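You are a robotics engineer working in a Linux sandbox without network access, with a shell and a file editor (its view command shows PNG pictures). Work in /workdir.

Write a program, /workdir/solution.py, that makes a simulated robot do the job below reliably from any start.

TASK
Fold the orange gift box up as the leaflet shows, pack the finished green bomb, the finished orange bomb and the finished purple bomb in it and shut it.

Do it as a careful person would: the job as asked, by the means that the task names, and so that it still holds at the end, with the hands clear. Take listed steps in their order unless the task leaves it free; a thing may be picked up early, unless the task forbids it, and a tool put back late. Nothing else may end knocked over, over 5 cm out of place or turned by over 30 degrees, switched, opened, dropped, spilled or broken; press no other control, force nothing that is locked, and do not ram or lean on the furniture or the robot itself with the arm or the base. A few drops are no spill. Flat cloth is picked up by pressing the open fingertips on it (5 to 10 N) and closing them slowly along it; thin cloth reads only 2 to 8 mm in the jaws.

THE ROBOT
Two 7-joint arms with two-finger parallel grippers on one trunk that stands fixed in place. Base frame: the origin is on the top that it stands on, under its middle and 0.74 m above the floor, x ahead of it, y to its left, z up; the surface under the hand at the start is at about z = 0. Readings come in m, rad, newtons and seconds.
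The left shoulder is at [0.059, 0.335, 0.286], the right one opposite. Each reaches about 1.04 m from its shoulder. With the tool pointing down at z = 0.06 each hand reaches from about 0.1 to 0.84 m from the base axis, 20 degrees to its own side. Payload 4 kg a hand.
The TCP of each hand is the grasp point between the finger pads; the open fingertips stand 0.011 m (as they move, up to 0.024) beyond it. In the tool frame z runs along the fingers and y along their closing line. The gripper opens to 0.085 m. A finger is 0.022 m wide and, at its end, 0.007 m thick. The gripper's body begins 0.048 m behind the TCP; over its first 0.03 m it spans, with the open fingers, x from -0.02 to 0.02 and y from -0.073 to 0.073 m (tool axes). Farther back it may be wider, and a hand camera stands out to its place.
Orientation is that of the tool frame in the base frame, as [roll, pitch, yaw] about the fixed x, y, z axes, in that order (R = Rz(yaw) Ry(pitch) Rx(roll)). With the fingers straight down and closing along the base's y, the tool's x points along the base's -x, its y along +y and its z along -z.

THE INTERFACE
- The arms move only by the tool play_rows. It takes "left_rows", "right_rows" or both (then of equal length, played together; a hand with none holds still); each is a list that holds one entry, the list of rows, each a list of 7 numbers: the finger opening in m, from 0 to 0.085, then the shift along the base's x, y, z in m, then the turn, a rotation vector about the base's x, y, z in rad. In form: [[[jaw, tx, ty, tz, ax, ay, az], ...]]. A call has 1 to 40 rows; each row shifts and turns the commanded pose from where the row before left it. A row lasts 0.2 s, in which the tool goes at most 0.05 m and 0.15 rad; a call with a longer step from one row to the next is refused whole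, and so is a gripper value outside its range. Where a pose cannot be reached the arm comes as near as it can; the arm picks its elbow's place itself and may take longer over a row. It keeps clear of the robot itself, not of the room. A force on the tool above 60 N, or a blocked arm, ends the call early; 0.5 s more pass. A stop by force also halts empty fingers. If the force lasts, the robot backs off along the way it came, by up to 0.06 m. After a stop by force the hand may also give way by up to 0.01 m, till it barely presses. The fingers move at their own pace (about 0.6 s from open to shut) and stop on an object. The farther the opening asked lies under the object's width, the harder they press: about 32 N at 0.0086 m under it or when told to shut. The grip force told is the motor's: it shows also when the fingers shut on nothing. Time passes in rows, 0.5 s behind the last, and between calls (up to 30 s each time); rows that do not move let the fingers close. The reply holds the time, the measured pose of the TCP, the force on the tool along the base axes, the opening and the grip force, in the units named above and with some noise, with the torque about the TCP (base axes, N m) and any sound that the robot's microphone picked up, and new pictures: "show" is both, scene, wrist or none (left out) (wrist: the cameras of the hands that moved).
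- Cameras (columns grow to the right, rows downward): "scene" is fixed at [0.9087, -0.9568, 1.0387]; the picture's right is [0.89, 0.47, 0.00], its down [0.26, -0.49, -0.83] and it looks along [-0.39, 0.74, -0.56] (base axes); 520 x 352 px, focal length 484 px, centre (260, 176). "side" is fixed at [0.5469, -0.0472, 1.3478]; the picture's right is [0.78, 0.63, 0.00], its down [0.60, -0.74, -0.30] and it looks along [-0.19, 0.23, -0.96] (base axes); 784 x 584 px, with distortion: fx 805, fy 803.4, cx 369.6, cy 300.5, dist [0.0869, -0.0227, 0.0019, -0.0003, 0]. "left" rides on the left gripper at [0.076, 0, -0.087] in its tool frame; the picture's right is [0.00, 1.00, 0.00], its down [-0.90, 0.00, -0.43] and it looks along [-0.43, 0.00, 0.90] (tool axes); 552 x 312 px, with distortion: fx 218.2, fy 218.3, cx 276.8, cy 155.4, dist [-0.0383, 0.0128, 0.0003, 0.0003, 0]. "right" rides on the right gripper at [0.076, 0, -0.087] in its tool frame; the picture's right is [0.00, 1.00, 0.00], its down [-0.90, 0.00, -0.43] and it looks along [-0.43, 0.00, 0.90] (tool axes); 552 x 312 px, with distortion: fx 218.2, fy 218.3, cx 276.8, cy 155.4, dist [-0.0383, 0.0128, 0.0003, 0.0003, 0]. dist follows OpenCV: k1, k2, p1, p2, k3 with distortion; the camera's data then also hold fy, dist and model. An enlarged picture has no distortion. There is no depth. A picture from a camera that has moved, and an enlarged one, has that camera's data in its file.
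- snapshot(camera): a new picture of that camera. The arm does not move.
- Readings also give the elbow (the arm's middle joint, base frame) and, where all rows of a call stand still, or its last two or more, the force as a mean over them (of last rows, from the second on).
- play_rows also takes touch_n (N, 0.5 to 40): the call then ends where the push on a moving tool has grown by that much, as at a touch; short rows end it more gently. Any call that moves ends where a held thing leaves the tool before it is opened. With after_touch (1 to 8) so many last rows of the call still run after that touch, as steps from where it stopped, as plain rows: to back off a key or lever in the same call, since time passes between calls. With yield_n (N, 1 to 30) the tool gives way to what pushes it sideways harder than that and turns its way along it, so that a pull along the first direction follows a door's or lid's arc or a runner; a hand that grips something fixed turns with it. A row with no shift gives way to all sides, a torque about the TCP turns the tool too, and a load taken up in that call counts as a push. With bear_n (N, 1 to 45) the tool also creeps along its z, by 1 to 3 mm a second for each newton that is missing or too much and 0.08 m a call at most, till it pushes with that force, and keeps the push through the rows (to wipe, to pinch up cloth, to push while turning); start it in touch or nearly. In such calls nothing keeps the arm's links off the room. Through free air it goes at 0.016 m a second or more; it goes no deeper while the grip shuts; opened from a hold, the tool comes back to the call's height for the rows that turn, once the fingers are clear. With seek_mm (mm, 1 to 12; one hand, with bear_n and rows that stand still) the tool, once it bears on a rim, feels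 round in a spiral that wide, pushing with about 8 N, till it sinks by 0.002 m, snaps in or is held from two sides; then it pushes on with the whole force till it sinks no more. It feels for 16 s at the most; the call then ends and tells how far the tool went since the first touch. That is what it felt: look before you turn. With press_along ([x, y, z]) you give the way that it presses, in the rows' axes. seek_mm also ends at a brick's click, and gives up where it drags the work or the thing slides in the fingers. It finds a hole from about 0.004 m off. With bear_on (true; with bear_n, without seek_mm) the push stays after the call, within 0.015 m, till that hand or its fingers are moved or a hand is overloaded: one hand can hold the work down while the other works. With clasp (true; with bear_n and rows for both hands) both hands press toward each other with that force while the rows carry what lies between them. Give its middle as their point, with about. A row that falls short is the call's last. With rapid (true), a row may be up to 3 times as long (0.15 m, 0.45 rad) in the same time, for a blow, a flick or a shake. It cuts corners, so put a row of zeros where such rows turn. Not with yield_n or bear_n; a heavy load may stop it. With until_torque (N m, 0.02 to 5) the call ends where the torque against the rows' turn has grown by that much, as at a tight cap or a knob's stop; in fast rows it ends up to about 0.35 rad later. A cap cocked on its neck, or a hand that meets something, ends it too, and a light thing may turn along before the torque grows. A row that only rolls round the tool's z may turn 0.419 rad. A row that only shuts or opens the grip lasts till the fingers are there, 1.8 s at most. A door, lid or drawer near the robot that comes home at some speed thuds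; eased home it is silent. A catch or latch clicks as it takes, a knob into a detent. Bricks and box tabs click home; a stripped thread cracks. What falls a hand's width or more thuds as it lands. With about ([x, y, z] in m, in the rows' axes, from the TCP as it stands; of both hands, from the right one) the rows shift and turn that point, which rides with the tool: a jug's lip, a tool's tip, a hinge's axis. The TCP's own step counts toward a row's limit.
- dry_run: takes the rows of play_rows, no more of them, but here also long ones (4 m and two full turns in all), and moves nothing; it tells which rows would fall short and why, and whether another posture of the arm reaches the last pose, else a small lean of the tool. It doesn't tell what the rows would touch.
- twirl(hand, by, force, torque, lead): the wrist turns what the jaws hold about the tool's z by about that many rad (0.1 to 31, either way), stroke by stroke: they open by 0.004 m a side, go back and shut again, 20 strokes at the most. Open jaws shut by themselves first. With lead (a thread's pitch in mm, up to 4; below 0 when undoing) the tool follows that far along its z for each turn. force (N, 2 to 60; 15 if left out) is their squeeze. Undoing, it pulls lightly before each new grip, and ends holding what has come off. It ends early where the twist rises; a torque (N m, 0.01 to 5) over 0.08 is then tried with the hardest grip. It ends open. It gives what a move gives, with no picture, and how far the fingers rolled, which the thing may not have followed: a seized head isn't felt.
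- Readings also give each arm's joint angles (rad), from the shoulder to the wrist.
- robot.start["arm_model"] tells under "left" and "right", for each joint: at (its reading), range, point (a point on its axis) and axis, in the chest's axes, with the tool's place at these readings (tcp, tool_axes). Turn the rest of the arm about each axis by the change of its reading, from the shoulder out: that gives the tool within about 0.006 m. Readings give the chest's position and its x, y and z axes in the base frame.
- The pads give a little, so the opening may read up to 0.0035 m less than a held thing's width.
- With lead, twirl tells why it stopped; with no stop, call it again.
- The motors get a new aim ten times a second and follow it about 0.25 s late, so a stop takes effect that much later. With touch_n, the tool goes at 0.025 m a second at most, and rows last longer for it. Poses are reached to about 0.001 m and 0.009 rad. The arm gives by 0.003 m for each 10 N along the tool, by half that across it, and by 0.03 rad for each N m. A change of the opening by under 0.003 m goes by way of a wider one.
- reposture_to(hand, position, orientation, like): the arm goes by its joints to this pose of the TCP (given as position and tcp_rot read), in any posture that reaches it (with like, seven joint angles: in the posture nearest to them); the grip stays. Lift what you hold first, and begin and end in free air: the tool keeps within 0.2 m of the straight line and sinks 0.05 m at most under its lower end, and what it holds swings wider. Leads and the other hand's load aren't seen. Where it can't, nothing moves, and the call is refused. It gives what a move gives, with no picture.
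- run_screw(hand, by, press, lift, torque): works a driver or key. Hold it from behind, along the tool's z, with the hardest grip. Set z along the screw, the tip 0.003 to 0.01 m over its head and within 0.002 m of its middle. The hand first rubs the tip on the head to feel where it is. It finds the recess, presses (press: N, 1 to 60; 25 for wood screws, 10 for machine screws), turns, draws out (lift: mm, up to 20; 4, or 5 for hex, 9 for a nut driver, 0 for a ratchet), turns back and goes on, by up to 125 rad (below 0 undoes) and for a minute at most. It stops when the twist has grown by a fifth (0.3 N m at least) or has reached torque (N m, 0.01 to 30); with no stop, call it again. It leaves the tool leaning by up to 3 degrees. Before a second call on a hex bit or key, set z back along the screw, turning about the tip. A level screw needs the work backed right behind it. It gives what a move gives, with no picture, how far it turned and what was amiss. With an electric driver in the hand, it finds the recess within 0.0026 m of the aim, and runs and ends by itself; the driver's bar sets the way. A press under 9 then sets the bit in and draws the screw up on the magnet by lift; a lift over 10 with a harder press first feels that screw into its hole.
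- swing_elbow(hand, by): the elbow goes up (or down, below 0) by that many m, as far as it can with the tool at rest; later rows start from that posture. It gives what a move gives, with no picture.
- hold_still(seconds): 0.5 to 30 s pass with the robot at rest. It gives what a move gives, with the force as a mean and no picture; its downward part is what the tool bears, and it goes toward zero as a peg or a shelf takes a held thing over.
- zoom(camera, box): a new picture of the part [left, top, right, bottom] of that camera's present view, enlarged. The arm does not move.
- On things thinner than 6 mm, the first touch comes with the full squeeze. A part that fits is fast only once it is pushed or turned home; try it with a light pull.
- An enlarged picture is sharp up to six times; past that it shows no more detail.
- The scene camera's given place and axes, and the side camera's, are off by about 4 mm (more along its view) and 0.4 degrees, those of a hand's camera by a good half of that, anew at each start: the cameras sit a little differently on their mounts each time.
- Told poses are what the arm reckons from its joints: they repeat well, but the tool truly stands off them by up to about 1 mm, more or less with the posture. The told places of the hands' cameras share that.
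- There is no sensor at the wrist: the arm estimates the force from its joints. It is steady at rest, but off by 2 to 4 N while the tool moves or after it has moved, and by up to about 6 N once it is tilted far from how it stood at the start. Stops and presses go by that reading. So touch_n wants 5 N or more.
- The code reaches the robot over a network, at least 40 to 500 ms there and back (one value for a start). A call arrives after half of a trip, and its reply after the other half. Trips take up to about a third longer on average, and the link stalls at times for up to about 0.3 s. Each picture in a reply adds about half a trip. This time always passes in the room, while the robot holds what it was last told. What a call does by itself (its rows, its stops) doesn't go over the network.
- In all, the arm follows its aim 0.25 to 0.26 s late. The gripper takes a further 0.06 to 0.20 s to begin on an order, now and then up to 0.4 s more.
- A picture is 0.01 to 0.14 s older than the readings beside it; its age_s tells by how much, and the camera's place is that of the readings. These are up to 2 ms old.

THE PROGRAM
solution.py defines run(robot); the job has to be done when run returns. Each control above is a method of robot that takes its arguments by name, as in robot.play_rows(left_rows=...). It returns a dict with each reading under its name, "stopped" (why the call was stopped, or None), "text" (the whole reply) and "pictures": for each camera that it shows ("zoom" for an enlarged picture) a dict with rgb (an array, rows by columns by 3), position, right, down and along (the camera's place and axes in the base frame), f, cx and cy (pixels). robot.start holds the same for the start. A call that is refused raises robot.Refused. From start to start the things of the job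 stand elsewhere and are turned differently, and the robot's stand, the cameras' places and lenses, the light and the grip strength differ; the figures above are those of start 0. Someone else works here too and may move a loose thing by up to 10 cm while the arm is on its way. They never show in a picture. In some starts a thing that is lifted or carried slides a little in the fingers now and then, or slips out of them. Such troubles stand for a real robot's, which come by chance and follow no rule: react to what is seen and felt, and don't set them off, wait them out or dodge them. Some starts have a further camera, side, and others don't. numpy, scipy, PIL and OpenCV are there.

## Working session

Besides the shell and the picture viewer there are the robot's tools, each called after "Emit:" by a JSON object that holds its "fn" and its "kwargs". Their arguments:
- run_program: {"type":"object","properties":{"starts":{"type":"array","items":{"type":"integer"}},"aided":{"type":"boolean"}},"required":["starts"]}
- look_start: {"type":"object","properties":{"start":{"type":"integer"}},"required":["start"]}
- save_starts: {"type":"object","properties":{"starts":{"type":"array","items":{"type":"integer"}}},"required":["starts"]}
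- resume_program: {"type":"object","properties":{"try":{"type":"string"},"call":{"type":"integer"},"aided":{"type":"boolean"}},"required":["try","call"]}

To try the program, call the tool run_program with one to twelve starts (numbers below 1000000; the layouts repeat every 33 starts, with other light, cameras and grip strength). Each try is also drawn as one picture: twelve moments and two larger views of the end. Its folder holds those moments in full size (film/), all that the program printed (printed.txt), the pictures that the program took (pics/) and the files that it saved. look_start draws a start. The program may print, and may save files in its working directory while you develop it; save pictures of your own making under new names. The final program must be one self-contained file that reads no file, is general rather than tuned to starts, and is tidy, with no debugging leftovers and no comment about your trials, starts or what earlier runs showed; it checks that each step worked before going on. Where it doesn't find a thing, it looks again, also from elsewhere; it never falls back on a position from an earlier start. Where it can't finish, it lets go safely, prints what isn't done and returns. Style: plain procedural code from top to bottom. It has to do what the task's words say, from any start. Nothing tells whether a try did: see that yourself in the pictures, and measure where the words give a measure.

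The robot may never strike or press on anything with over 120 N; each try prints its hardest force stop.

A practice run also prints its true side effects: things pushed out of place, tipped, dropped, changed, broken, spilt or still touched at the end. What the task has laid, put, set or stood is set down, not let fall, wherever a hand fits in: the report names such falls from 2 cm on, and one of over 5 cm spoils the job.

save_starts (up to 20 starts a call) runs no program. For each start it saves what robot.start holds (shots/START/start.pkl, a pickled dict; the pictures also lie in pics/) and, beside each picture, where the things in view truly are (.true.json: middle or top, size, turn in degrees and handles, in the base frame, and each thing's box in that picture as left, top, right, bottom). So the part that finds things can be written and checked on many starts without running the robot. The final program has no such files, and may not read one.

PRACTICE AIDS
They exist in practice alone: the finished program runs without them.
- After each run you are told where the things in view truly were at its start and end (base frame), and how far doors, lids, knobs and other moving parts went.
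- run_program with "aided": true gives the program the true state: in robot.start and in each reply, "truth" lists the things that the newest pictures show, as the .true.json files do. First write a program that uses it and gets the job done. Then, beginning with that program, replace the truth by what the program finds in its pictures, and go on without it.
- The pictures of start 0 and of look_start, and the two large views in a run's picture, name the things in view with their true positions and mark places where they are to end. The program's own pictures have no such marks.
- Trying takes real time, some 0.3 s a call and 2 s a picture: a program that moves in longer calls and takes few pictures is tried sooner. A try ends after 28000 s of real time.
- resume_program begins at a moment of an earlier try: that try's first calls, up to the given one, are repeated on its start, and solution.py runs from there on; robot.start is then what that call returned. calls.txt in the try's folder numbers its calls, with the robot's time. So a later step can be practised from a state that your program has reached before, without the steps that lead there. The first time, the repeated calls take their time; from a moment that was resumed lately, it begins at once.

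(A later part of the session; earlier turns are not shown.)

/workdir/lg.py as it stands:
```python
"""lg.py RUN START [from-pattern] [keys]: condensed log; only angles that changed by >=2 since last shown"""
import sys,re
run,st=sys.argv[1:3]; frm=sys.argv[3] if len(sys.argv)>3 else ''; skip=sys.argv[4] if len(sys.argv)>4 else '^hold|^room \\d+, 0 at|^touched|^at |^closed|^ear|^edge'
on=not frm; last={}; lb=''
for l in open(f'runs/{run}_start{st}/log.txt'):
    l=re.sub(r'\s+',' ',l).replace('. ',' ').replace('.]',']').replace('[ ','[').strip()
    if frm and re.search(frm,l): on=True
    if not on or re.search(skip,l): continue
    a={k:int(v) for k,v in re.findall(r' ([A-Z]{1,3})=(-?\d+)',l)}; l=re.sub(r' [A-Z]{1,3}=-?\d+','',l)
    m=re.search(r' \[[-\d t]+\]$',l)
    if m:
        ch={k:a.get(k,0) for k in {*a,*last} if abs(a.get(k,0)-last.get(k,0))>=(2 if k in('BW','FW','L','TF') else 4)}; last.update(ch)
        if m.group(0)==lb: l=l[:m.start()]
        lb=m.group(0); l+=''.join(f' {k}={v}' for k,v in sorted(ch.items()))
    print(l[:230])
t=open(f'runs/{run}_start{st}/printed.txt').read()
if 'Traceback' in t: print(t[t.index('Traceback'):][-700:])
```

```bash
cd /workdir; cat src/e_pack.py src/g_main.py
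```

```text
# ---------------------------------------------------------------- packing

def around_bomb(centre, axes, gap):
    """The pose with the pads' ends just past a bomb's middle."""
    return world_pose(centre + 3.5 * axes[:, 2], axes, gap)


def way_in(X, fwd, gap):
    """The poses that bring a bomb down over the front wall and onto the box's floor."""
    axes = at(1, 0, 0, 0, fwd=fwd)[1]
    return [around_bomb(to_world([X, Y, Z]), axes, gap) for Y, Z in ((-45, 280), (-45, 205), (-8, 138), (-3, 62), (-3, 27))]


def reach_in(fwd):
    move(arm(1), way_in(0, fwd, 50))


def room_at_bomb(hand, centre, axes, obstacles=()):
    tall = [thing for thing in S.things if thing[1] > 100] + ROBOT_PARTS
    return min(hand_room(hand, *around_bomb(centre + [0, 0, z], axes, 50)[:2], [*tall, *obstacles]) for z in (0, 120, 245))


def packing_room():
    """The room to reach into the box with hands that get at the bombs, the box being well clear of these."""
    def clear_of_bombs(boxes):
        return clearance(*placed_at(card, boxes), 0, 0, around)

    card, outside = card_points([S.angles]), [centre for centre in S.bombs.values() if not in_box(centre)]
    around, able = [(disc(*centre[:2], 75), 1) for centre in outside], set()
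    for centre in outside:
        margins = {hand: max(room_at_bomb(hand, centre, pointing_down(yaw)) for yaw in range(0, 360, 30)) for hand in HANDS}
        able.add(tuple(hand for hand in HANDS if margins[hand] >= min(20, max(margins.values()))))
    return all_of([any_of([room_for([(reach_in, fwd)], [S.angles], hand) for hand in hands for fwd in (0, 20)]) for hands in able]
                  + [room_within([(clear_of_bombs,)])])


def box_obstacles():
    """The open box's tray and lid, each as a map of distances and a height."""
    X, Y, _ = np.moveaxis(to_box(np.stack([MAP_X, MAP_Y, 0 * MAP_X], -1)), -1, 0)
    return [(distance_from((abs(X) < 110) & (Y > front) & (Y < back)), height) for front, back, height in ((-55, 55, 72), (0, 105, 230))]


def choose_grip(colour, X):
    """The hand, its lean and its axes at the bomb that suit both the picking and the putting."""
    def worth(choice):
        hand, fwd, axes = choice
        putting = way_in(X, fwd, 50)
        room = min([40, room_at_bomb(hand, centre, axes, box)] + [hand_room(hand, *pose[:2], S.things + ROBOT_PARTS) for pose in putting]
                   + [np.linalg.norm(centre + y * axes[:, 1] - place) - 25 for y in (-43, 43) for place in neighbours])
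        swing = abs(split(hand, around_bomb(centre, axes, 50))[1] - split(hand, putting[0])[1])
        return room - 0.5 * fwd - 0.03 * swing - 0.01 * abs(centre[1] - SHOULDER[hand][1])

    centre, neighbours = S.bombs[colour], [place for name, place in S.bombs.items() if name != colour]
    box = [] if in_box(centre) else box_obstacles()
    return max(((hand, fwd, turn(z=yaw) @ at(1, 0, 0, 0, fwd=fwd)[1]) for hand in HANDS for fwd in (0, 10, 20) for yaw in range(-180, 180, 10)), key=worth)


def holds_bomb(hand):
    return 46 < measured(hand)[2] < 60 and S.last[hand + '_grip_force'] > 1.5


def in_box(centre):
    X, Y, _ = to_box(centre)
    return abs(X) < 100 and abs(Y) < 48


def find_again(colour):
    """Look for a bomb from above; returns its tilt and the heading of its top. One let go over the box and not seen elsewhere lies in it."""
    last, lie = S.bombs[colour], None
    for x, y in [(last[0] + 60, last[1])] + [(440, 0), (300, 280), (300, -280)] * (not in_box(last)):
        views = views_from_above(x, y)
        centre, fit = seek_bomb(views, colour, last)
        dbg_bomb(colour, centre, fit)
        if fit > 0.35 and in_box(centre):
            lie = centre, 0, 0, 1
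        elif fit > (0.1 if in_box(last) else -0.1) and not in_box(centre):
            views = views_from_above(centre[0] + 60, centre[1])
            lie = seek_lie(views, colour, seek_bomb(views, colour, centre)[0])
            dbg_bomb(colour, lie[0], lie[3])
            dbg_log('lie', lie[1:3])
        if lie and lie[3] > 0.45:
            S.bombs[colour] = lie[0]
            note_things()
            return lie[1:3]
    if not in_box(last):
        raise Failed(f'the {colour} bomb is not to be seen')
    note_things()
    return 0, 0


def close_on_bomb(hand, gap):
    """Close the fingers from this opening, in small steps, until they press lightly. Tells whether they then hold a bomb."""
    move(hand, [(shifted(S.aim[hand], gap=gap), 4)])
    while S.last[hand + '_grip_force'] < 3.8 and gap > 44:
        gap -= 1.1 - S.last[hand + '_grip_force'] / 5
        move(hand, [shifted(S.aim[hand], gap=gap), (shifted(S.aim[hand], gap=gap), 2)])
        dbg('closed %s at %.1f' % (S.last[hand + '_grip_force'], gap), hand)
    return holds_bomb(hand)


def stand_up(colour):
    """Grip a fallen bomb across its axis, turn it toward upright as far as the hand can lean, and set it down on a free spot."""
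    def around(centre, yaw, lean, gap=50):
        axes = turn(z=yaw) @ turn(y=-lean) @ pointing_down(0)
        return around_bomb(centre + 4.5 * axes[:, 2], axes, gap)

    def room(hand, centre, yaw, lean):
        return np.min([hand_room(hand, *backed(around(centre + [0, 0, z], yaw, lean), back)[:2], obstacles) for z in (0, 250) for back in (0, 45)], 0)

    def worths(goal_yaw):
        margin = np.min([free, room(hand, spots, goal_yaw, end), room(hand, spots, goal_yaw, 0)], 0)
        return np.minimum(margin, 25) - 0.03 * np.linalg.norm(spots - centre, axis=1) - 0.03 * abs(wrap(goal_yaw - yaw))

    (tilt, heading), centre = find_again(colour), S.bombs[colour]
    if not tilt:
        return
    obstacles = [thing for thing in S.things if on_map(thing[0], *centre[:2]) > 0] + box_obstacles() + ROBOT_PARTS
    grips = [(hand, heading + 90 - 90 * way, lean, np.clip(lean + way * tilt, -45, 55)) for hand in HANDS for way in SIDES for lean in range(-45, 56, 10)]
    hand, yaw, lean, end = max(grips, key=lambda grip: min(room(grip[0], centre, *grip[1:3]), 12) + 0.25 * abs(grip[3] - grip[2]) - 0.02 * abs(grip[3]))
    if room(hand, centre, yaw, lean) < -40:
        raise Failed(f'no hand gets at the fallen {colour} bomb')
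    spots = lattice(range(120, 600, 20), range(-600, 601, 20), [31])
    free = np.min([on_map(distance, *spots.T[:2]) for distance in (S.table, S.board, *(thing[0] for thing in obstacles))], 0) - 42
    goal_yaw = max(range(0, 360, 15), key=lambda goal_yaw: worths(goal_yaw).max())
    start = around(centre, yaw, lean, 80)
    dbg_log('stand', hand, yaw, lean, end, room(hand, centre, yaw, lean), goal_yaw, worths(goal_yaw).max(), spots[worths(goal_yaw).argmax()])
    park(other(hand))
    travel({hand: high(backed(start, 45))})
    move(hand, [backed(start, 45), (start, 6)])
    if not close_on_bomb(hand, 57):
        raise Failed(f'the fallen {colour} bomb was not gripped')
    goal = around(spots[worths(goal_yaw).argmax()], goal_yaw, end, S.aim[hand][2])
    move(hand, [(shifted(S.aim[hand], dz=15), 3), high(S.aim[hand])])
    travel({hand: high(goal)})
    if holds_bomb(hand):
        S.bombs[colour], opened = goal[0], shifted(goal, gap=goal[2] + 12)
        move(hand, [shifted(goal, dz=20), (goal, 4), (opened, 6), (backed(opened, 45), 4), high(backed(opened, 45))])


def pick_up(colour, hand, axes):
    """Home in on a bomb, close on it gently and lift it. Returns the pose in which it was gripped."""
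    first = S.bombs[colour]
    travel({hand: around_bomb(first + [0, 0, 245], axes, 72)})
    for height in (170, 60):
        for _ in range(3):
            aimed = S.bombs[colour]
            move(hand, [around_bomb(aimed + [0, 0, height], axes, 72)])
            centre, fit = seek_bomb([take_view(hand)], colour, aimed)
            dbg_bomb(colour, centre, fit)
            if fit < 0.35 or np.linalg.norm(centre - first) > 25:
                raise Failed(f'the {colour} bomb is no longer where it was')
            S.bombs[colour] = centre
            if np.linalg.norm(centre - aimed) < 10:
                break
    move(hand, [around_bomb(centre + [0, 0, 45], axes, 72), (around_bomb(centre, axes, 72), 5), (around_bomb(centre, axes, 57), 3)])
    holding, gripped = close_on_bomb(hand, 54.5), S.aim[hand]
    if not holding or move(hand, [(shifted(gripped, dz=15), 3), shifted(gripped, dz=115)], carrying=True):
        raise Failed(f'the {colour} bomb was not picked up')
    return gripped


def put_in(colour, hand, fwd, X, gripped):
    """Carry the held bomb over the box, look at the box once more and set the bomb down in it; if that cannot be done, put it back."""
    def carry_to(poses, step):
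        lost = move(hand, poses, step=step, carrying=True) or not holds_bomb(hand)
        S.bombs[colour] = measured(hand)[0]
        if lost:
            raise Failed(f'the {colour} bomb slipped')

    gap = gripped[2]
    try:
        carry_to([high(gripped)] + way_in(X, fwd, gap)[:2], 35)
        look([hand])
        path = way_in(X, fwd, gap)
        carry_to([path[2], path[3], (path[4], 6)], 25)
    except Failed:
        if holds_bomb(hand):
            carry_to([high(S.aim[hand]), high(gripped), shifted(gripped, dz=15), (gripped, 3)], 25)
        raise
    dbg('down', hand)
    move(hand, [(shifted(path[4], gap=gap + 6), 3), shifted(path[2], gap=gap + 6)])


def pack(colour, side):
    """Set a bomb down near the box's middle, slide it to that side (0: leave it there) and see that it is inside."""
    def finger(X, Z):
        return at(side, X, 0, Z, fwd=fwd, y=-7)

    hand, fwd, axes = choose_grip(colour, 15 * side)
    dbg('grip %s %s %s %.0f' % (colour, hand, fwd, angle_of(*axes[:2, 0])))
    park(other(hand))
    if in_box(S.bombs[colour]):
        travel({hand: way_in(0, fwd, 0)[1]})
    else:
        put_in(colour, hand, fwd, 15 * side, pick_up(colour, hand, axes))
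    if side:
        move(hand, [finger(-25, 135), finger(-25, 17), (finger(31, 17), 10), finger(20, 17), finger(0, 135)])
    move(hand, [way_in(0, fwd, 0)[1]])
    find_again(colour)
    if in_box(S.bombs[colour]):
        del S.bombs[colour]


# ---------------------------------------------------------------- the job

def held(hold, steps, hoped):
    """Hold the box down, see where exactly it lies, do the steps, let go and see whether the creases have come to the hoped angles."""
    before = S.box
    hold[0](*hold[1:])
    S.hoped = {'floor': 0} if angle('floor') > 4 else {}
    look([other(S.holder[0])])
    if apart(before, S.box) > 11:
        raise Failed('the box is no longer where it was')
    S.hoped = hoped
    for step, *arguments in steps:
        step(*arguments)
    let_go()
    look()


def withdraw():
    """Draw the hands back and up: first the working one, opened a little, then the one that holds the box down."""
    holder, S.holder = S.holder and S.holder[0], None
    for hand in sorted(HANDS, key=lambda hand: hand == holder):
        for away in (lambda pose: pose, lambda pose: backed(pose, 70 * (pose[0][2] < 200)), high, high):
            sync(hand)
            try:
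                move(hand, [(away(shifted(S.aim[hand], gap=min(measured(hand)[2] + 4 * (hand != holder), 85))), 3)], step=15, roughly=True)
            except Failed as why:
                dbg_log('withdraw', hand, why)
                continue
    go_home()


def until(done, what, attempt, tries=4):
    """Repeat an attempt, which is told its number, until its result is seen. Places where an arm fell short are shunned meanwhile."""
    for number in range(tries):
        if done():
            break
        try:
            attempt(number)
        except Failed as why:
            print(f'Trouble in {what}: {why}')
            dbg('FAILED %s: %s' % (what, why))
            S.too_tight += [S.box] * ('reach' in str(why))
            withdraw()
            look_from_above()
        dbg('== ' + what)
    S.too_tight = []
    if not done():
        raise Failed(what)


def ears(sides, ends, to):
    return {('ear', side, end): to for side in sides for end in ends}


def on_both_sides(rooms, work):
    """Do some work on one side of the box and on the other, first where there is more room."""
    first = roomiest(rooms)
    work(first)
    work(-first)


def raise_walls():
    """Crease the front and the back wall and stand them up, each from the side that has more room."""
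    creasing = {(side, camera): room_for([(hold_back_wall, side), (crease_front_wall, side, camera, 6), (crease_back_wall, side, camera)],
                                         [{}, {'floor': 25, 'back': 25, 'front': 30}]) for camera in (1, -1) for side in SIDES}
    holds = (175, 25, 0), (175, 38, 30), (215, 25, 30), (215, 38, 0), (215, 38, -45)
    ways = [(1, 1, hold) for hold in holds[:2]] + [(-1, 1, holds[0])] + [(-1, -1, hold) for hold in holds[1:]]
    back = {(hold, side, side * wing, camera): room_for([(hold_side_flap, side, *hold), (stand_back_wall, side, side * wing, camera),
                                                         (fold_back_wall, side, side * wing, camera, 159)],
                                                        [{'back': 25}, {'back': 60}, {'back': 155, 'lid': -10}])
            for wing, camera, hold in ways for side in SIDES}
    front = {(hold, side, camera): room_for([(hold_side_flap, side, *hold), (fold_front_wall, side, camera, 158)], [{'back': 90}])
             for hold in holds for camera in (1, -1) for side in SIDES}

    def side_for(stages, slack=14):
        make_room(all_of([room_for([], [S.angles])] + [any_of(rooms.values()) for rooms in stages]), slack)
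        return roomiest(stages[0])

    def front_crease(number):
        side, camera = side_for([creasing, back], 5)
        dbg('front crease %d %d' % (side, camera))
        held((hold_back_wall, side), [(crease_front_wall, side, camera, 6 + 1.5 * number)], {'front': 19})

    def back_crease(number):
        side, camera = side_for([creasing, back])
        held((hold_back_wall, side), [(crease_back_wall, side, camera)], {'front': 22, 'back': 23, 'floor': 23})

    def back_wall(number):
        hold, side, *way = side_for([back])
        steps = [(stand_back_wall, side, *way)] * int(angle('back') < 50) + [(fold_back_wall, side, *way, 158 + 2 * number)]
        dbg('back wall %s %s %s' % (hold, side, way))
        held((hold_side_flap, side, *hold), steps, {'back': 92, 'lid': 0, **ears(SIDES, [1], -22)})

    def front_wall(number):
        S.angles['floor'] = 0
        hold, side, camera = side_for([front], 8)
        dbg('front wall %s %d %d' % (hold, side, camera))
        held((hold_side_flap, side, *hold), [(fold_front_wall, side, camera, 157 + 2 * number)], {'front': 89, **ears(SIDES, [-1], -13)})

    until(lambda: angle('front') > 9, 'creasing the front wall', front_crease, 6)
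    until(lambda: angle('back') > 11, 'creasing the back wall', back_crease)
    until(lambda: angle('back') > 86.5, 'standing the back wall up', back_wall)
    until(lambda: angle('front') > 82, 'standing the front wall up', front_wall)


def turn_ears_in():
    def room(side):
        return room_for([(hold_floor, side), (fold_ears, side, {1: 165, -1: 165})], [S.angles])

    def work(side):
        def open_ends():
            return [end for end in (1, -1) if angle(('ear', side, end)) < 78]

        def attempt(number):
            make_room(room(side))
            held((hold_floor, side), [(fold_ears, side, {end: 165 + 3 * number for end in open_ends()})],
                 {'front': 84, 'back': 83, **ears([side], (1, -1), 93)})

        until(lambda: not open_ends(), 'turning the ears in', attempt)

    on_both_sides({side: room(side) for side in SIDES}, work)


def side_wall_room(side):
    return room_for([(hold_floor, side, 36, 16, 4), (crease_side, side, 7), (square_front_wall, side), (square_back_wall, side, 88),
                     (roll_side, side, False), (seat_tab, side)], [S.angles, {**S.angles, ('outer', side): 50}])


def make_side_wall(side):
    """Crease a side flap, set the front and back wall upright for it, and roll it over the ears until it is locked."""
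    hold, room, outer, top, inner = (hold_floor, side, 36, 16, 4), side_wall_room(side), ('outer', side), ('top', side), ('inner', side)
    wall, aims, seatings = {outer: 90, top: 84, inner: 95}, [], []

    def crease(number):
        make_room(room)
        held(hold, [(crease_side, side, 7 + 1.5 * number)], {outer: 12, top: 3, inner: 3})

    def walls_square():
        return angle('front') > 85.5 and abs(angle('back') - 88.7) < 2.6

    def square(number):
        make_room(room, 14)
        aims.append(np.clip(aims[-1] + 88.7 - angle('back') if number else 88.5 + 0.4 * max(76 - angle('back'), 0), 81, 95))
        held(hold, [(square_front_wall, side)] * int(angle('front') < 87) + [(square_back_wall, side, aims[-1])], {'front': 89, 'back': 89})

    def standing():
        return angle(outer) > 80 and angle(top) + angle(inner) > 150

    def roll(number):
        for count in range(3):
            if not standing() and (not walls_square() or number + count == 0 and angle(('outer', -side)) < 80):
                square(count)
        make_room(room, 14)
        seatings.append(standing())
        held(hold, [(straddle_side, side) if standing() else (roll_side, side, angle(top) + angle(inner) > 60), (seat_tab, side)], wall)

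    until(lambda: folded(S.angles)[inner][:, 2].max() > 22, 'creasing a side flap', crease, 5)
    until(lambda: standing() and (S.clicked or sum(seatings) > 1), 'rolling a side wall', roll, 5)
    S.angles.update(wall)


def turn_wings_in():
    def room(side):
        return room_for([(hold_floor, side, 22, 50), (fold_wing, side, 171)], [S.angles])

    def work(side):
        def attempt(number):
            make_room(room(side))
            held((hold_floor, side, 22, 50), [(fold_wing, side, 171 + 2 * number)], {('wing', side): 100})

        until(lambda: angle(('wing', side)) > 80, 'turning a wing in', attempt)

    on_both_sides({side: room(side) for side in SIDES}, work)


def bend_tuck():
    def attempt(number):
        rooms = {side: room_for([(hold_floor, side, 22, 50), (crease_tuck, side)], [S.angles, {**S.angles, 'lid': -58}]) for side in SIDES}
        make_room(any_of(rooms.values()))
        side = roomiest(rooms)
        held((hold_floor, side, 22, 50), [(crease_tuck, side)], {'back': 87, 'lid': -24, 'tuck': 45})

    until(lambda: angle('tuck') > 28, 'creasing the tuck', attempt, 3)


def shutting_rooms():
    return {(side, yaw): room_for([(bend_lid, side, -28, 45), (shut_lid, side, yaw, 25, 68)], [S.angles]) for yaw in (0, 180) for side in SIDES}


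def pack_bombs():
    """Pack the bombs, if possible at a place where the box can also be shut."""
    for colour, place in (('green', 1), ('orange', -1), ('purple', 0)):
        def attempt(number):
            fallen = number and find_again(colour)[0]
            if not in_box(S.bombs[colour]):
                room = packing_room()
                both = all_of([room, any_of(shutting_rooms().values())])
                make_room(both if len(S.bombs) == 3 and best_place(both)[1] > 12 else room)
            if fallen:
                stand_up(colour)
            else:
                pack(colour, place)

        until(lambda: colour not in S.bombs, f'packing the {colour} bomb', attempt, 8)


def shut_box():
    def lid():
        return angle('lid') + angle('back') - 90

    def side_for(slack):
        make_room(any_of(rooms.values()), slack)
        return roomiest(rooms)

    def bend(number):
        side, _ = side_for(8)
        S.hoped = {'back': 90, 'lid': 28, 'tuck': 68}
        bend_lid(side, lid(), angle('tuck'))
        look()

    def shut(number):
        until(lambda: lid() > 8 and angle('tuck') > 55, 'bending the lid forward', bend, 3)
        side, yaw = side_for(14)
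        S.hoped = {'lid': 90, 'tuck': 88}
        dbg('shut %d %d' % (side, yaw))
        shut_lid(side, yaw, lid(), angle('tuck'))
        look()

    rooms = shutting_rooms()
    until(lambda: lid() > 83, 'shutting the lid', shut)


def run(robot):
    begin(robot)
    try:
        go_home()
        survey()
        raise_walls()
        turn_ears_in()
        on_both_sides({side: side_wall_room(side) for side in SIDES}, make_side_wall)
        turn_wings_in()
        bend_tuck()
        pack_bombs()
        shut_box()
        print('The box is folded, packed and shut.')
    except Failed as why:
        print('Not done:', why, 'and all that follows it.')
        withdraw()
    dbg_end()
```

```bash
cd /workdir; cat src/c_view.py watch.py src/dev.py
```

```text
# ---------------------------------------------------------------- the table and what stands on it

def from_above(views, image_of):
    """A map of the table's plane: the mean of an image over the views that show each cell, and their number."""
    total, count = 0, 0
    for view in views:
        u, v, _ = project(view, np.stack([MAP_X, MAP_Y, 0 * MAP_X], -1))
        total, count = total + pixel(image_of(view) * view.free, u, v), count + pixel(view.free, u, v, False)
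    return total / np.maximum(count, 1), count


def find_table(views):
    """Take the rectangle that holds the most cells of the table's colour and the fewest others."""
    def best_span(sums):
        rise = np.r_[0, np.cumsum(sums)]
        end = (rise - np.minimum.accumulate(rise)).argmax()
        return slice(rise[:end + 1].argmin(), end)

    def rectangle(yaw):
        cells = [np.rint((cos(a) * MAP_X + sin(a) * MAP_Y)[::2, ::2] / 8 + 150).astype(int) for a in (yaw, yaw + 90)]
        turned, across = np.bincount((300 * cells[0] + cells[1]).ravel(), votes[::2, ::2].ravel(), 90000).reshape(300, 300), slice(110, 190)
        for _ in range(3):
            along = best_span(turned[:, across].sum(1))
            across = best_span(turned[along].sum(0))
        return turned[along, across].sum(), yaw, along, across

    votes, _ = from_above(views, lambda view: np.where((abs(view.chroma) < 0.1) & (view.shade > -0.8), 1, np.where(view.card > 0, -0.3, -1)))
    _, yaw, *spans = max(map(rectangle, range(-45, 45)), key=lambda found: found[0])
    inside = [abs((cos(a) * MAP_X + sin(a) * MAP_Y) / 8 + 150.5 - (span.start + span.stop) / 2) < (span.stop - span.start) / 2
              for a, span in zip((yaw, yaw + 90), spans)]
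    S.table = -distance_from(inside[0] & inside[1])


def bomb_pixels(view, colour):
    """1 where the picture has the bomb's colour, -1 where it has not, 0 where it cannot tell."""
    red, green, blue = np.moveaxis(view.colour, -1, 0)
    if colour == 'orange':
        return view.card * ~near_card(view, 3)
    mine = (green > 1.2 * red) & (green > 1.2 * blue) if colour == 'green' else (blue > 1.35 * green) & (red > 1.1 * green)
    return (2. * (mine & (view.colour.sum(-1) > 0.3)) - 1) * view.free


def resting(places):
    """The middles of bombs that rest at these places."""
    return np.c_[places, BOMB_RADIUS + np.where(on_map(S.board, *places.T) < 8, BOARD_HEIGHT, 0)]


def sight_axes(view, points):
    """The ways to the right, down and ahead as the camera looks at these points."""
    rays = points - view.place
    right = np.cross(view.axes[:, 1], rays)
    return [way / np.linalg.norm(way, axis=-1, keepdims=True) for way in (right, np.cross(rays, right), rays)]


def seek_bomb(views, colour, near=None):
    """The best place for a ball of that colour, with other colours around it, and how well it fits (up to 1)."""
    def fits(places):
        centres, total, count = resting(places), 0, 0
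        for view, image in zip(views, images):
            right, down, _ = sight_axes(view, centres)
            seen = pixel(image, *project(view, centres[:, None] + ring[:, :1] * right[:, None] + ring[:, 1:] * down[:, None])[:2])
            total, count = total + seen @ signs, count + abs(seen) @ abs(signs)
        return centres, total / (count + 0.2 * len(views)) - (0 if near is None else np.linalg.norm(centres[:, :2] - near[:2], axis=1) / 1500)

    ring = BOMB_RADIUS * np.array([[share * cos(a), share * sin(a)] for share in (0.6, 0.88, 1.12, 1.3) for a in range(0, 360, 20)])
    signs, images = np.repeat([1, 1, -1, -1], 18) / 72, [bomb_pixels(view, colour) for view in views]
    places = np.stack([MAP_X, MAP_Y, 0 * MAP_X + 32], -1)[(S.table > -10) & (S.leaflet > -20) & (MAP_X > -50)]
    places = places[sum(pixel(ndimage.maximum_filter(image, 5), *project(view, places)[:2]) for view, image in zip(views, images)) > 0, :2]
    if not len(places):
        return near, -1
    centres, scores = fits(places)
    centres, scores = fits(centres[scores.argmax(), :2] + lattice(range(-6, 7), range(-6, 7)))
    return centres[scores.argmax()], scores.max()


def seek_lie(views, colour, near):
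    """Fit the part of a bomb that its cup leaves bare. Returns its middle, its tilt, the heading of its top and the overlap (up to 1)."""
    lies = np.r_[[[0, 0]], lattice(BOMB_TILTS, range(0, 360, 10))]
    tops = np.c_[sin(lies[:, 0]) * cos(lies[:, 1]), sin(lies[:, 0]) * sin(lies[:, 1]), cos(lies[:, 0])]
    centres, spots = resting(near[:2] + lattice(*[range(-20, 21, 2)] * 2)), lattice(*[np.linspace(-1.25, 1.25, 26)] * 2)
    depth, both, either = 1 - dot(spots, spots), 0, 1
    for view in views:
        right, down, ahead = sight_axes(view, near)
        across = spots @ [right, down]
        bare = np.float32((depth > 0) & ((across - np.sqrt(abs(depth)) * ahead) @ tops.T > -0.2))
        image, (u, v, distance) = np.float32(bomb_pixels(view, colour)), project(view, near)
        found = np.argwhere(image > 0)[:, ::-1]
        found = found[np.hypot(*(found - [u, v]).T) < 38 * view.f / distance]
        if len(found) > 20:
            cv2.fillConvexPoly(image, cv2.convexHull(np.int32(found)), 1)
        seen = pixel(image, *project(view, centres[:, None] + 25 * across)[:2])
        both, either = both + np.float32(seen > 0) @ bare, either + (seen > 0).sum(1, keepdims=True) + np.float32((seen < 0) + 0.2 * (seen == 0)) @ bare
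    fits = both / either
    i, j = np.unravel_index((fits - 0.07 * (lies[:, 0] > 0)).argmax(), fits.shape)
    return centres[i], *lies[j], fits[i, j]


def find_leaflet(views):
    """The distances from the leaflet, which is known by its orange drawings."""
    drawn, count = from_above(views, lambda view: (view.chroma > 0.2) & ~near_card(view, 6))
    drawn = ndimage.binary_opening((drawn > 0.22) & (count > 0) & (S.table > 25) & (S.board > 60), iterations=2)
    if not drawn.any():
        return disc(0, 0, -1000)
    groups, _ = ndimage.label(distance_from(drawn) < 70)
    cells = np.argwhere(drawn & (groups == np.bincount(groups[drawn]).argmax()))
    return distance_from(cv2.fillConvexPoly(np.zeros(drawn.shape, np.uint8), cv2.convexHull(np.int32(cells[:, ::-1])), 1) > 0) - 25


def note_things():
    """List what the hands and the card must keep clear of, each as a map of distances and a height."""
    S.things = [(S.board, BOARD_HEIGHT + 1), (S.leaflet, 280)] + [(disc(*centre[:2], 30), 74) for centre in S.bombs.values() if not in_box(centre)]


def find_things(views):
    """Find the bombs, the board under them and the leaflet. Tells whether all bombs were seen."""
    S.board, S.leaflet, found = disc(0, 0, np.inf), disc(0, 0, -1000), {}
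    for colour in ('green', 'purple', 'orange'):
        found[colour], fit = seek_bomb(views, colour, np.mean([*found.values()], 0) if colour == 'orange' else None)
        dbg_log(colour, found[colour], '%.2f' % fit)
        if fit < 0.35:
            return False
    a, b = max(((a, b) for a in found.values() for b in found.values()), key=lambda ends: np.linalg.norm(ends[0] - ends[1]))
    X, Y, _ = np.moveaxis(to_box(np.stack([MAP_X, MAP_Y, 0 * MAP_X], -1), [*(a + b)[:2] / 2, angle_of(*(b - a)[:2])]), -1, 0)
    S.bombs, S.board = found, distance_from((abs(X) < 50 + np.linalg.norm(b - a) / 2) & (abs(Y) < 60))
    S.leaflet = find_leaflet(views)
    note_things()
    return True


# ---------------------------------------------------------------- looking

def views_from_above(x, y, yaw=0):
    travel({hand: world_pose([np.clip(x, 300, 450), np.clip(y, -280, 280) + side * 150, 380], pointing_down(side * yaw), 85)
            for hand, side in zip(HANDS, SIDES)})
    return [take_view(hand) for hand in HANDS]


def survey():
    """Find the table, the flat blank and the other things, and learn from the blank how the cameras sit on the hands."""
    def fitted(views, box):
        return refine(views, box, {}, dict.fromkeys(NAMES, 0.01), (2.5, 0.25))

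    for x, y in ((440, 0), (400, 200), (400, -200)):
        S.table, S.mounts = -disc(150, 0, 380), {hand: np.zeros(6) for hand in HANDS}
        views = views_from_above(x, y)
        find_table(views)
        for view in views:
            read_colours(view)
        box, _, _, met = max((fitted(views, box) for box in seek_box(views, np.array([300., 0, 0]), {}, 400, 180)), key=lambda fit: fit[3])
        if met < 0.5:
            continue
        x, y, _ = to_world([0, 59, 0], box)
        for yaw in (60, -60, 0):
            views += views_from_above(x + 45 * cos(yaw), y, yaw)
        S.box, _, S.mounts, met = fitted(views, box)
        find_table(views)
        dbg_seen('survey', met)
        if met > 0.7 and find_things(views):
            return
    raise Failed('finding the blank and the bombs')


def look(hands=HANDS):
    """See where the box is and what the creases that were worked on have come to."""
    if not follow([take_view(hand) for hand in hands]):
        raise Failed('the box is not as expected')


def look_from_above():
    """Find the box from above, if need be from several places. Returns the views."""
    x, y, _ = to_world([0, 59, 0])
    for spot, reach in (((x + 45, y), 130), ((x, y, 50), 200), ((440, 0), 400), ((400, 200), 400), ((400, -200), 400)):
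        views = views_from_above(*spot)
        if follow(views, reach):
            return views
        S.hoped = {**S.angles, **S.hoped}
    raise Failed('finding the box again')
# ---- development: compares what is seen with the truth, records pictures
import pickle
TNAMES={'front':'front wall','back':'back wall','lid':'lid','tuck':'tuck flap'}
for _s,_n in((1,'right'),(-1,'left')):
    TNAMES.update({('ear',_s,1):_n+' back ear',('ear',_s,-1):_n+' front ear',('wing',_s):_n+' lid wing',('outer',_s):_n+' outer wall',('top',_s):_n+' wall top',('inner',_s):_n+' inner wall'})
SHOTS=[]
def short(n): return n[:2].upper() if isinstance(n,str) else n[0][0].upper()+''.join('+' if k>0 else '-' for k in n[1:])
def true_state():
    if 'orange gift box' not in T: return None
    t=T['orange gift box']
    return dict(box=np.array([t['centre'][0]*1000,t['centre'][1]*1000,t['yaw']],float),tilt=t['tilt'],angles={k:T[n]['now'] for k,n in TNAMES.items() if n in T},
        bombs={c:1000*np.array(T[f'finished {c} bomb']['centre']) for c in('green','orange','purple') if f'finished {c} bomb' in T})
def dbg_log(*a): log(' ',*a)
def dbg_snap(r): return dbg_note(r)
def dbg_shot(hand,shot):
    p=dict(shot); p['rgb']=cv2.imencode('.png',np.asarray(p['rgb']))[1]
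    with open('shots.pkl','ab') as f: pickle.dump(dict(hand=hand,pic=p,last={k:v for k,v in S.last.items() if k not in('pictures','truth')},truth=true_state(),
        box=S.box,angles=dict(S.angles),hoped=dict(S.hoped),mounts=dict(S.mounts),bombs=dict(S.bombs),holder=bool(S.holder)),f)
    SHOTS.append(hand)
def dbg_seen(tag,met,hoped=()):
    t=true_state(); s=f'  #{len(SHOTS)} {tag} {met:.2f} t={S.last["clock"]:.0f}'
    if t:
        e=S.box-t['box']-[*(turn(z=t['box'][2])@[0,-51*(1-cos(t['tilt'])),0])[:2],0]; e[2]=wrap(e[2]); ta={**t['angles'],'floor':t['tilt']}
        s+=f' err{e} '+' '.join('%s=%.0f/%.0f'%(short(k),angle(k),ta.get(k,np.nan)) for k in hoped)
    else: s+=f' {S.box} '+' '.join('%s=%.0f'%(short(k),angle(k)) for k in hoped)
    if tag=='survey': s+=str([np.r_[m[:3],10*m[3:]] for m in S.mounts.values()]).replace('array','')
    log(s)
def dbg_bomb(colour,centre,fit):
    t=true_state(); log(f'  #{len(SHOTS)} bomb {colour} {fit:.2f}',centre,'err',centre-t['bombs'][colour] if t and centre is not None and colour in t['bombs'] else '')
def dbg_end():
    dbg('end'); t=true_state(); log('clock',S.last['clock'],t and {c:to_box(p,t['box']).round() for c,p in t['bombs'].items()})
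    if S.box is not None: dbg_look(0,0,50,170); dbg_quiet()
# ---- development only
import builtins
np.set_printoptions(precision=1,suppress=True,linewidth=200)
_log=open('log.txt','w'); T={}; ONLY=[]; CAM={}
def log(*a): builtins.print(*a,file=_log); _log.flush()
def dbg_note(r):
    for l in (r.get('text') or '').split('\n'):
        if 'click' in l or 'thud' in l or 'crack' in l: log('  SOUND',l[:200])
    t=r.get('truth')
    if t:
        if isinstance(t,dict): t=t.get('things',t)
        for x in t: T[x['name'].replace('orange gift box ','')]=x
    return r
def dbg_stop(why):
    if ('changed by' not in why and ('held thing' not in why or S.bombs and A().get('TF',0)>30)) or 'other arm' in why: log('  STOP',why[:200], [l for l in S.last['text'].split('\n') if 'short' in l][0][:300] if 'reach' in why else '')
def A(): return {''.join(w[0] for w in k.split()).upper():v['now'] for k,v in T.items() if 'now' in v and (not ONLY or ''.join(w[0] for w in k.split()).upper() in ONLY)}
def brief():
    if 'orange gift box' not in T: return ''
    b=T['orange gift box']
    return f"[{b['centre'][0]*1000:.0f} {b['centre'][1]*1000:.0f} {b['yaw']:.0f}"+(f" t{b['tilt']}" if b['tilt'] else '')+'] '+' '.join(f'{k}={v:.0f}' for k,v in sorted(A().items()) if abs(v)>1.5)
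def dbg(t,h=None,q=False):
    if S.rehearsal is not None: return
    s=''
    if h:
        s=f"{h[0]} {tip(h).round(0)} F{force(h).round(0)} g{measured(h)[2]:.0f}".replace('. ',' ').replace('.]',']')
        if q: s+=' q'+str(np.degrees(S.last[h+'_joint angles']).round().astype(int))
    log(t,' '.join(s.split()),brief())
def true_box():
    t=T['orange gift box']; S.box=np.array([t['centre'][0]*1000,t['centre'][1]*1000,t['yaw']],float)
def dbg_all():
    r=dbg_note(S.robot.snapshot(camera='side')); CAM['side']=r['pictures']['side']
def dbg_look(X=0,Y=0,Z=60,half=200,cam='scene'):
    if cam not in CAM: CAM[cam]=(S.robot.start.get('pictures') or {}).get(cam) or S.robot.snapshot(camera=cam)['pictures'][cam]
    c=CAM[cam]; P=to_world([X,Y,Z])/1000-c['position']; z=P@c['along']
    u=c['cx']+c['f']*(P@c['right'])/z; v=c['cy']+c['f']*(P@c['down'])/z
    H,W=c['rgb'].shape[:2]; a=half/1000*c['f']/z; b=a*H/W
    dbg_note(S.robot.zoom(camera=cam,box=[int(max(0,u-a)),int(max(0,v-b)),int(min(W,u+a)),int(min(H,v+b))]))
def dbg_view(*a,**k): pass
def dbg_save(n): pass
LOCAL=False
def dbg_quiet():
    if not LOCAL: S.robot.zoom(camera='left',box=[270,0,280,6])
```

```bash
cd /workdir; python3 lg.py 064 142 'grip green' | head -90; echo ......; python3 lg.py 064 158 'grip green' | head -50
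```

```text
grip green right 20 -42 [284 -224 68] BW=88 FW=90 L=-26 LBE=90 LFE=90 LIW=95 LLW=100 LOW=90 LWT=84 RBE=90 RFE=90 RIW=95 RLW=100 ROW=90 RWT=84 TF=46
#108 bomb green 0.71 [197 298 37.5] err [1 -4 -0.5]
#109 bomb green 0.78 [196 298 37.5] err [0 -4 -0.5]
#110 look 0.98 t=1173 err[-0 -1 0.1]
down r [14 -3 24] F[-4 -2 0] g51
#112 bomb green 0.40 [305 -168 25.5] err [-1 3 -3.5]
== packing the green bomb
#114 look 0.98 t=1197 err[0.2 -0.4 -0.1]
grip orange right 10 -42
#115 bomb orange 0.73 [203 211 37.5] err [1 -1 -0.5]
#116 bomb orange 0.78 [202 207 37.5] err [0 -5 -0.5]
#117 look 0.99 t=1232 err[-0.2 -1.2 0.2]
down r [-17 -3 24] F[-2 0 2] g51
#119 bomb orange 0.10 [37 -728 25.5] err [-218 -449 -3.5]
#121 bomb orange 0.66 [23 -738 25.5] err [-232 -459 -3.5]
lie (np.float64(62.0), np.float64(150.0))
== packing the orange bomb
#123 bomb orange 0.38 [9 -726 25.5] err [-246 -447 -3.5]
#125 bomb orange 0.65 [12 -737 25.5] err [-243 -458 -3.5]
lie (np.float64(110.0), np.float64(340.0))
#127 look 0.98 t=1262 err[-0.1 -0.6 -0 ]
#129 bomb orange 0.44 [13 -724 25.5] err [-242 -445 -3.5]
#131 bomb orange 0.63 [11 -736 25.5] err [-244 -457 -3.5]
lie (np.float64(110.0), np.float64(340.0))
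stand right 520.0 55 -45.0 16.554395658255203 180 19.16869758090779 [120 -600 31] BW=0 FW=0 L=0 LBE=0 LFE=0 LIW=0 LLW=0 LOW=0 LWT=0 RBE=0 RFE=0 RIW=0 RLW=0 ROW=0 RWT=0 TF=0
STOP a pose is out of reach right hand out of reach, approached as far as the arm can: row 16 (row 16: joint 1 at its end (1 is at the shoulder); short by 0.012 m and 0.105 rad)
STOP a pose is out of reach right hand out of reach, approached as far as the arm can: row 1 (row 1: joint 1 at its end (1 is at the shoulder); short by 0.01 m and 0.087 rad)
FAILED packing the orange bomb: a pose is out of reach [284 -224 68] BW=88 FW=90 L=-26 LBE=90 LFE=90 LIW=95 LLW=100 LOW=90 LWT=84 RBE=90 RFE=90 RIW=95 RLW=100 ROW=90 RWT=84 TF=46
#133 look 0.99 t=1310 err[-0.5 -0.7 0.1]
== packing the orange bomb
#135 bomb orange 0.39 [11 -728 25.5] err [-244 -449 -3.5]
#137 bomb orange 0.59 [8 -728 25.5] err [-247 -449 -3.5]
lie (np.float64(110.0), np.float64(330.0))
room -15, 41 at [282.5 -226 89.5]
carried to [230 -240 180] l [31 -52 201] F[2 1 -0] g30 [228 -240 180]
#139 look 0.95 t=1339 err[-0.7 -0.8 0.1]
#141 look 0.91 t=1345 err[0.2 -1.4 0.3]
#143 bomb orange 0.28 [86 -728 25.5] err [-202 -479 -3.5]
#145 bomb orange 0.58 [98 -719 25.5] err [-190 -470 -3.5]
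lie (np.float64(0.0), np.float64(0.0))
== packing the orange bomb
#147 bomb orange 0.33 [11 -726 25.5] err [-277 -477 -3.5]
#149 bomb orange 0.64 [12 -739 25.5] err [-276 -490 -3.5]
lie (np.float64(110.0), np.float64(350.0))
#151 look 0.89 t=1358 err[0.2 -1.5 0.3]
#153 bomb orange 0.28 [87 -728 25.5] err [-201 -479 -3.5]
#155 bomb orange 0.59 [109 -729 25.5] err [-179 -480 -3.5]
lie (np.float64(0.0), np.float64(0.0))
== packing the orange bomb
#157 bomb orange 0.35 [115 -726 25.5] err [-173 -477 -3.5]
#159 bomb orange 0.59 [108 -729 25.5] err [-180 -480 -3.5]
lie (np.float64(0.0), np.float64(0.0))
#161 look 0.92 t=1371 err[0.3 -1.5 0.3]
grip orange right 20 60
#162 bomb orange 0.30 [101 -728 25.5] err [-187 -479 -3.5]
FAILED packing the orange bomb: the orange bomb is no longer where it was
#164 look 0.93 t=1414 err[-0.6 -1.2 0.1]
== packing the orange bomb
#166 bomb orange 0.36 [15 -726 25.5] err [-273 -477 -3.5]
#168 bomb orange 0.70 [13 -728 25.5] err [-275 -479 -3.5]
lie (np.float64(110.0), np.float64(340.0))
#170 look 0.89 t=1423 err[0.3 -1.6 0.3]
#172 bomb orange 0.39 [10 -724 25.5] err [-278 -475 -3.5]
#174 bomb orange 0.71 [12 -729 25.5] err [-276 -480 -3.5]
lie (np.float64(110.0), np.float64(350.0))
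stand right 530.0 55 -45.0 34.540781474422374 180 19.65007673325624 [120 -600 31] BW=0 FW=0 L=0 LBE=0 LFE=0 LIW=0 LLW=0 LOW=0 LWT=0 RBE=0 RFE=0 RIW=0 RLW=0 ROW=0 RWT=0 TF=0
FAILED packing the orange bomb: the fallen orange bomb was not gripped [228 -240 180] BW=88 FW=90 L=-26 LBE=90 LFE=90 LIW=95 LLW=100 LOW=90 LWT=84 RBE=90 RFE=90 RIW=95 RLW=100 ROW=90 RWT=84 TF=46
#176 look 0.95 t=1493 err[-0.5 -0.8 0.1]
== packing the orange bomb
#178 bomb orange 0.37 [12 -728 25.5] err [-276 -479 -3.5]
#180 bomb orange 0.58 [99 -717 25.5] err [-189 -468 -3.5]
lie (np.float64(0.0), np.float64(0.0))
#182 look 0.89 t=1501 err[0 -1.4 0.3]
grip orange right 20 50
#183 bomb orange 0.23 [105 -724 25.5] err [-183 -475 -3.5]
FAILED packing the orange bomb: the orange bomb is no longer where it was
#185 look 0.95 t=1542 err[-0.7 -1 0.1]
== packing the orange bomb
#187 bomb orange 0.34 [114 -727 25.5] err [-174 -478 -3.5]
#189 bomb orange 0.59 [112 -730 25.5] err [-176 -481 -3.5]
lie (np.float64(0.0), np.float64(0.0))
#191 look 0.89 t=1550 err[0.4 -1.4 0.3]
grip orange right 20 60
#192 bomb orange 0.37 [104 -728 25.5] err [-184 -479 -3.5]
#193 bomb orange 0.40 [101 -727 25.5] err [-187 -478 -3.5]
FAILED packing the orange bomb: the orange bomb was not picked up
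#195 look 0.96 t=1612 err[-0.6 -0.8 0.1]
== packing the orange bomb
end
clock 1629.8 {'green': array([69., 0., 29]), 'orange': array([-60., 9., 29]), 'purple': array([21., -362., 38])}
......
grip green left 10 33 [341 -173 73] BW=88 FW=90 L=-25 LBE=89 LFE=90 LIW=88 LLW=100 LOW=90 LWT=91 RBE=89 RFE=90 RIW=91 RLW=100 ROW=90 RWT=88 TF=44
#127 bomb green 0.67 [193 433 37.5] err [-2 0 -0.5]
#128 bomb green 0.72 [194 433 37.5] err [-1 0 -0.5]
#129 look 0.99 t=1335 err[-2.2 -1.6 0.3]
down l [15 -5 24] F[-3 2 -1] g50
#131 bomb green 0.40 [364 -119 25.5] err [2 -1 -3.5]
== packing the green bomb
#133 look 0.96 t=1359 err[-0.7 -1.4 0.1]
grip orange right 20 -57
#134 bomb orange 0.75 [204 340 37.5] err [0 -4 -0.5]
#135 bomb orange 0.82 [204 339 37.5] err [0 -5 -0.5]
#136 look 1.00 t=1393 err[1.2 -1.2 0.4]
down r [-14 -3 26] F[-2 -1 -2] g51
#138 bomb orange 0.24 [138 -194 25.5] err [-189 39 -3.5]
#140 bomb orange 0.59 [59 -573 25.5] err [-268 -340 -3.5]
lie (np.float64(0.0), np.float64(0.0))
== packing the orange bomb
#142 bomb orange 0.24 [120 -576 25.5] err [-207 -343 -3.5]
#144 bomb orange 0.56 [122 -589 25.5] err [-205 -356 -3.5]
lie (np.float64(0.0), np.float64(0.0))
#146 look 0.97 t=1423 err[-1 -1.6 0.3]
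grip orange right 10 -17
#147 bomb orange -1.00 [122 -589 25.5] err [-205 -356 -3.5]
FAILED packing the orange bomb: the orange bomb is no longer where it was
#149 look 0.93 t=1463 err[0 -1.3 0.3]
== packing the orange bomb
#151 bomb orange 0.23 [121 -572 25.5] err [-206 -339 -3.5]
#153 bomb orange 0.54 [117 -588 25.5] err [-210 -355 -3.5]
lie (np.float64(0.0), np.float64(0.0))
#155 look 0.97 t=1473 err[-1 -1.7 0.3]
grip orange right 10 -17
#156 bomb orange -1.00 [117 -588 25.5] err [-210 -355 -3.5]
FAILED packing the orange bomb: the orange bomb is no longer where it was
#158 look 0.93 t=1508 err[0 -1.1 0.2]
== packing the orange bomb
#160 bomb orange 0.24 [113 -575 25.5] err [-214 -342 -3.5]
#162 bomb orange 0.54 [120 -586 25.5] err [-207 -353 -3.5]
lie (np.float64(0.0), np.float64(0.0))
#164 look 0.97 t=1516 err[-0.9 -1.8 0.3]
grip orange right 10 -17
#165 bomb orange -1.00 [120 -586 25.5] err [-207 -353 -3.5]
FAILED packing the orange bomb: the orange bomb is no longer where it was
#167 look 0.94 t=1551 err[0.1 -1.3 0.3]
== packing the orange bomb
#169 bomb orange 0.23 [113 -575 25.5] err [-214 -342 -3.5]
#171 bomb orange 0.54 [123 -584 25.5] err [-204 -351 -3.5]
lie (np.float64(0.0), np.float64(0.0))
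#173 look 0.96 t=1561 err[-1 -1.5 0.2]
grip orange right 10 -17
#174 bomb orange -1.00 [123 -584 25.5] err [-204 -351 -3.5]
```

```bash
cd /workdir; cat sh.py vb.py vb4.py; cat mont.py; ls runs/064_start142 runs/064_start142/pics | head -20
```

```text
import pickle,numpy as np,cv2
def shots(run):
    f=open(f'/workdir/runs/{run}/shots.pkl','rb'); R=[]
    while True:
        try: r=pickle.load(f)
        except EOFError: return R
        r['pic']['rgb']=cv2.imdecode(r['pic']['rgb'],1); R.append(r)
from sh import *; from world import *
G=loadG(); globals().update({k:v for k,v in G.items() if not k.startswith('__')})
np.set_printoptions(precision=1,suppress=True,linewidth=220)
G['dbg_snap']=lambda r:r; G['dbg_shot']=lambda *a:None
def view_of(r,layout):
    if getattr(S,'lay',None)!=layout: setup(G,layout); S.lay=layout; S.board=S.things[1][0]; S.leaflet=disc(0,0,-1000)
    S.last=r['last']; S.box=r['box']; S.angles=r['angles']; S.mounts=r['mounts']
    S.robot=SimpleNamespace(snapshot=lambda camera:{'pictures':{camera:r['pic']}})
    return take_view(r['hand'])
def bomb_top(views,colour,near,rim=0.27):
    tilts=np.r_[[[0,0]],lattice((62,85,110,135),range(0,360,10))]
    tops=np.c_[sin(tilts[:,0])*cos(tilts[:,1]),sin(tilts[:,0])*sin(tilts[:,1]),cos(tilts[:,0])]
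    centres,spots,total=near+lattice(range(-8,9),range(-8,9),(0,3)),lattice(*[np.linspace(-1.25,1.25,26)]*2),0
    for view in views:
        ray=(near-view.place)/np.linalg.norm(near-view.place)
        right=np.cross(view.axes[:,1],ray); right/=np.linalg.norm(right)
        across=spots@[right,np.cross(ray,right)]
        depth=1-(spots**2).sum(1,keepdims=True)
        expected=np.where(depth>0,np.clip(((across-np.sqrt(abs(depth))*ray)@tops.T+rim)/0.1,-1,1),-1)
        image=np.float32(bomb_pixels(view,colour))
        u,v,d=project(view,near)
        found=np.argwhere(image>0)[:,::-1]; found=found[np.hypot(*(found-[u,v]).T)<1.35*BOMB_RADIUS*view.f/d]
        if len(found)>20: cv2.fillConvexPoly(image,cv2.convexHull(np.int32(found)),1)
        total=total+pixel(image,*project(view,centres[:,None]+BOMB_RADIUS*across)[:2])@expected/314/len(views)
    i,j=np.unravel_index(total[:,1:].argmax(),total[:,1:].shape)
    return centres[i],tilts[j+1],total[:,1:].max()-total[:,0].max(),total.max()
if __name__=='__main__':
  for st in (100,101,103,109,114,117,118,122):
    R=shots(f'061_start{st}'); lay=st%33
    for i,r in enumerate(R):
        if r['angles'].get('tuck',0)<25 or not r['truth']: continue
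        for c,P in r['truth']['bombs'].items():
            if c not in r['bombs']: continue
            tcp=1000*np.array(r['last'][r['hand']+'_position'])
            if np.linalg.norm((tcp-P)[:2])<30 and 50<tcp[2]-P[2]<200:
                v=view_of(r,lay); near,fit=seek_bomb([v],c,P)
                if near is None: continue
                cen,t,gain,best=bomb_top([v],c,near)
                print(st,i,c[:3],'h%.0f'%(tcp[2]-P[2]),'TIP' if P[2]<30 else '   ',cen-P,t,'gain %.3f best %.2f'%(gain,best))
from vb import *
R=shots('063_start101'); ims=[]
for i in (30,31):
    r=R[i]; v=view_of(r,2); im=np.ascontiguousarray(np.uint8(v.rgb.clip(0,255))[...,::-1]); u,w,_=project(v,np.array([-168,-373,25.])); cv2.circle(im,(int(u),int(w)),25,(255,0,0),1); ims.append(im)
R=shots('063_start114'); im2=[]
for i in (26,27):
    r=R[i]; v=view_of(r,15); im=np.ascontiguousarray(np.uint8(v.rgb.clip(0,255))[...,::-1]); u,w,_=project(v,np.array([88,190,35.])); cv2.circle(im,(int(u),int(w)),25,(255,0,0),1); im2.append(im)
cv2.imwrite('v/a.png',cv2.resize(np.vstack([np.hstack(ims),np.hstack(im2)]),None,fx=1.5,fy=1.5,interpolation=cv2.INTER_CUBIC))
import cv2,sys,numpy as np
def mont(files,out,cols=3,scale=1.0,labels=None):
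    ims=[cv2.imread(f) if isinstance(f,str) else f for f in files]
    if len({i.shape for i in ims})>1: ims=[cv2.resize(i,(520,int(i.shape[0]*520/i.shape[1])),interpolation=cv2.INTER_AREA) for i in ims]
    h=max(i.shape[0] for i in ims); w=max(i.shape[1] for i in ims)
    rows=(len(ims)+cols-1)//cols
    M=np.zeros((rows*h,cols*w,3),np.uint8)
    for k,i in enumerate(ims):
        i=i.copy()
        lab=labels[k] if labels else (files[k][-28:] if isinstance(files[k],str) else str(k))
        cv2.putText(i,lab,(3,14),0,0.45,(0,255,255),1)
        M[(k//cols)*h:(k//cols)*h+i.shape[0],(k%cols)*w:(k%cols)*w+i.shape[1]]=i
    if scale!=1: M=cv2.resize(M,None,fx=scale,fy=scale,interpolation=cv2.INTER_AREA if scale<1 else cv2.INTER_CUBIC)
    cv2.imwrite(out,M)
if __name__=='__main__':
    mont(sys.argv[4:],sys.argv[1],int(sys.argv[2]),float(sys.argv[3]))
runs/064_start142:
calls.txt
film
film.png
log.txt
pics
printed.txt
shots.pkl
solution.py

runs/064_start142/pics:
000_left.json
000_left.png
000_right.json
000_right.png
000_scene.json
000_scene.png
000_side.json
000_side.png
006_left.json
```

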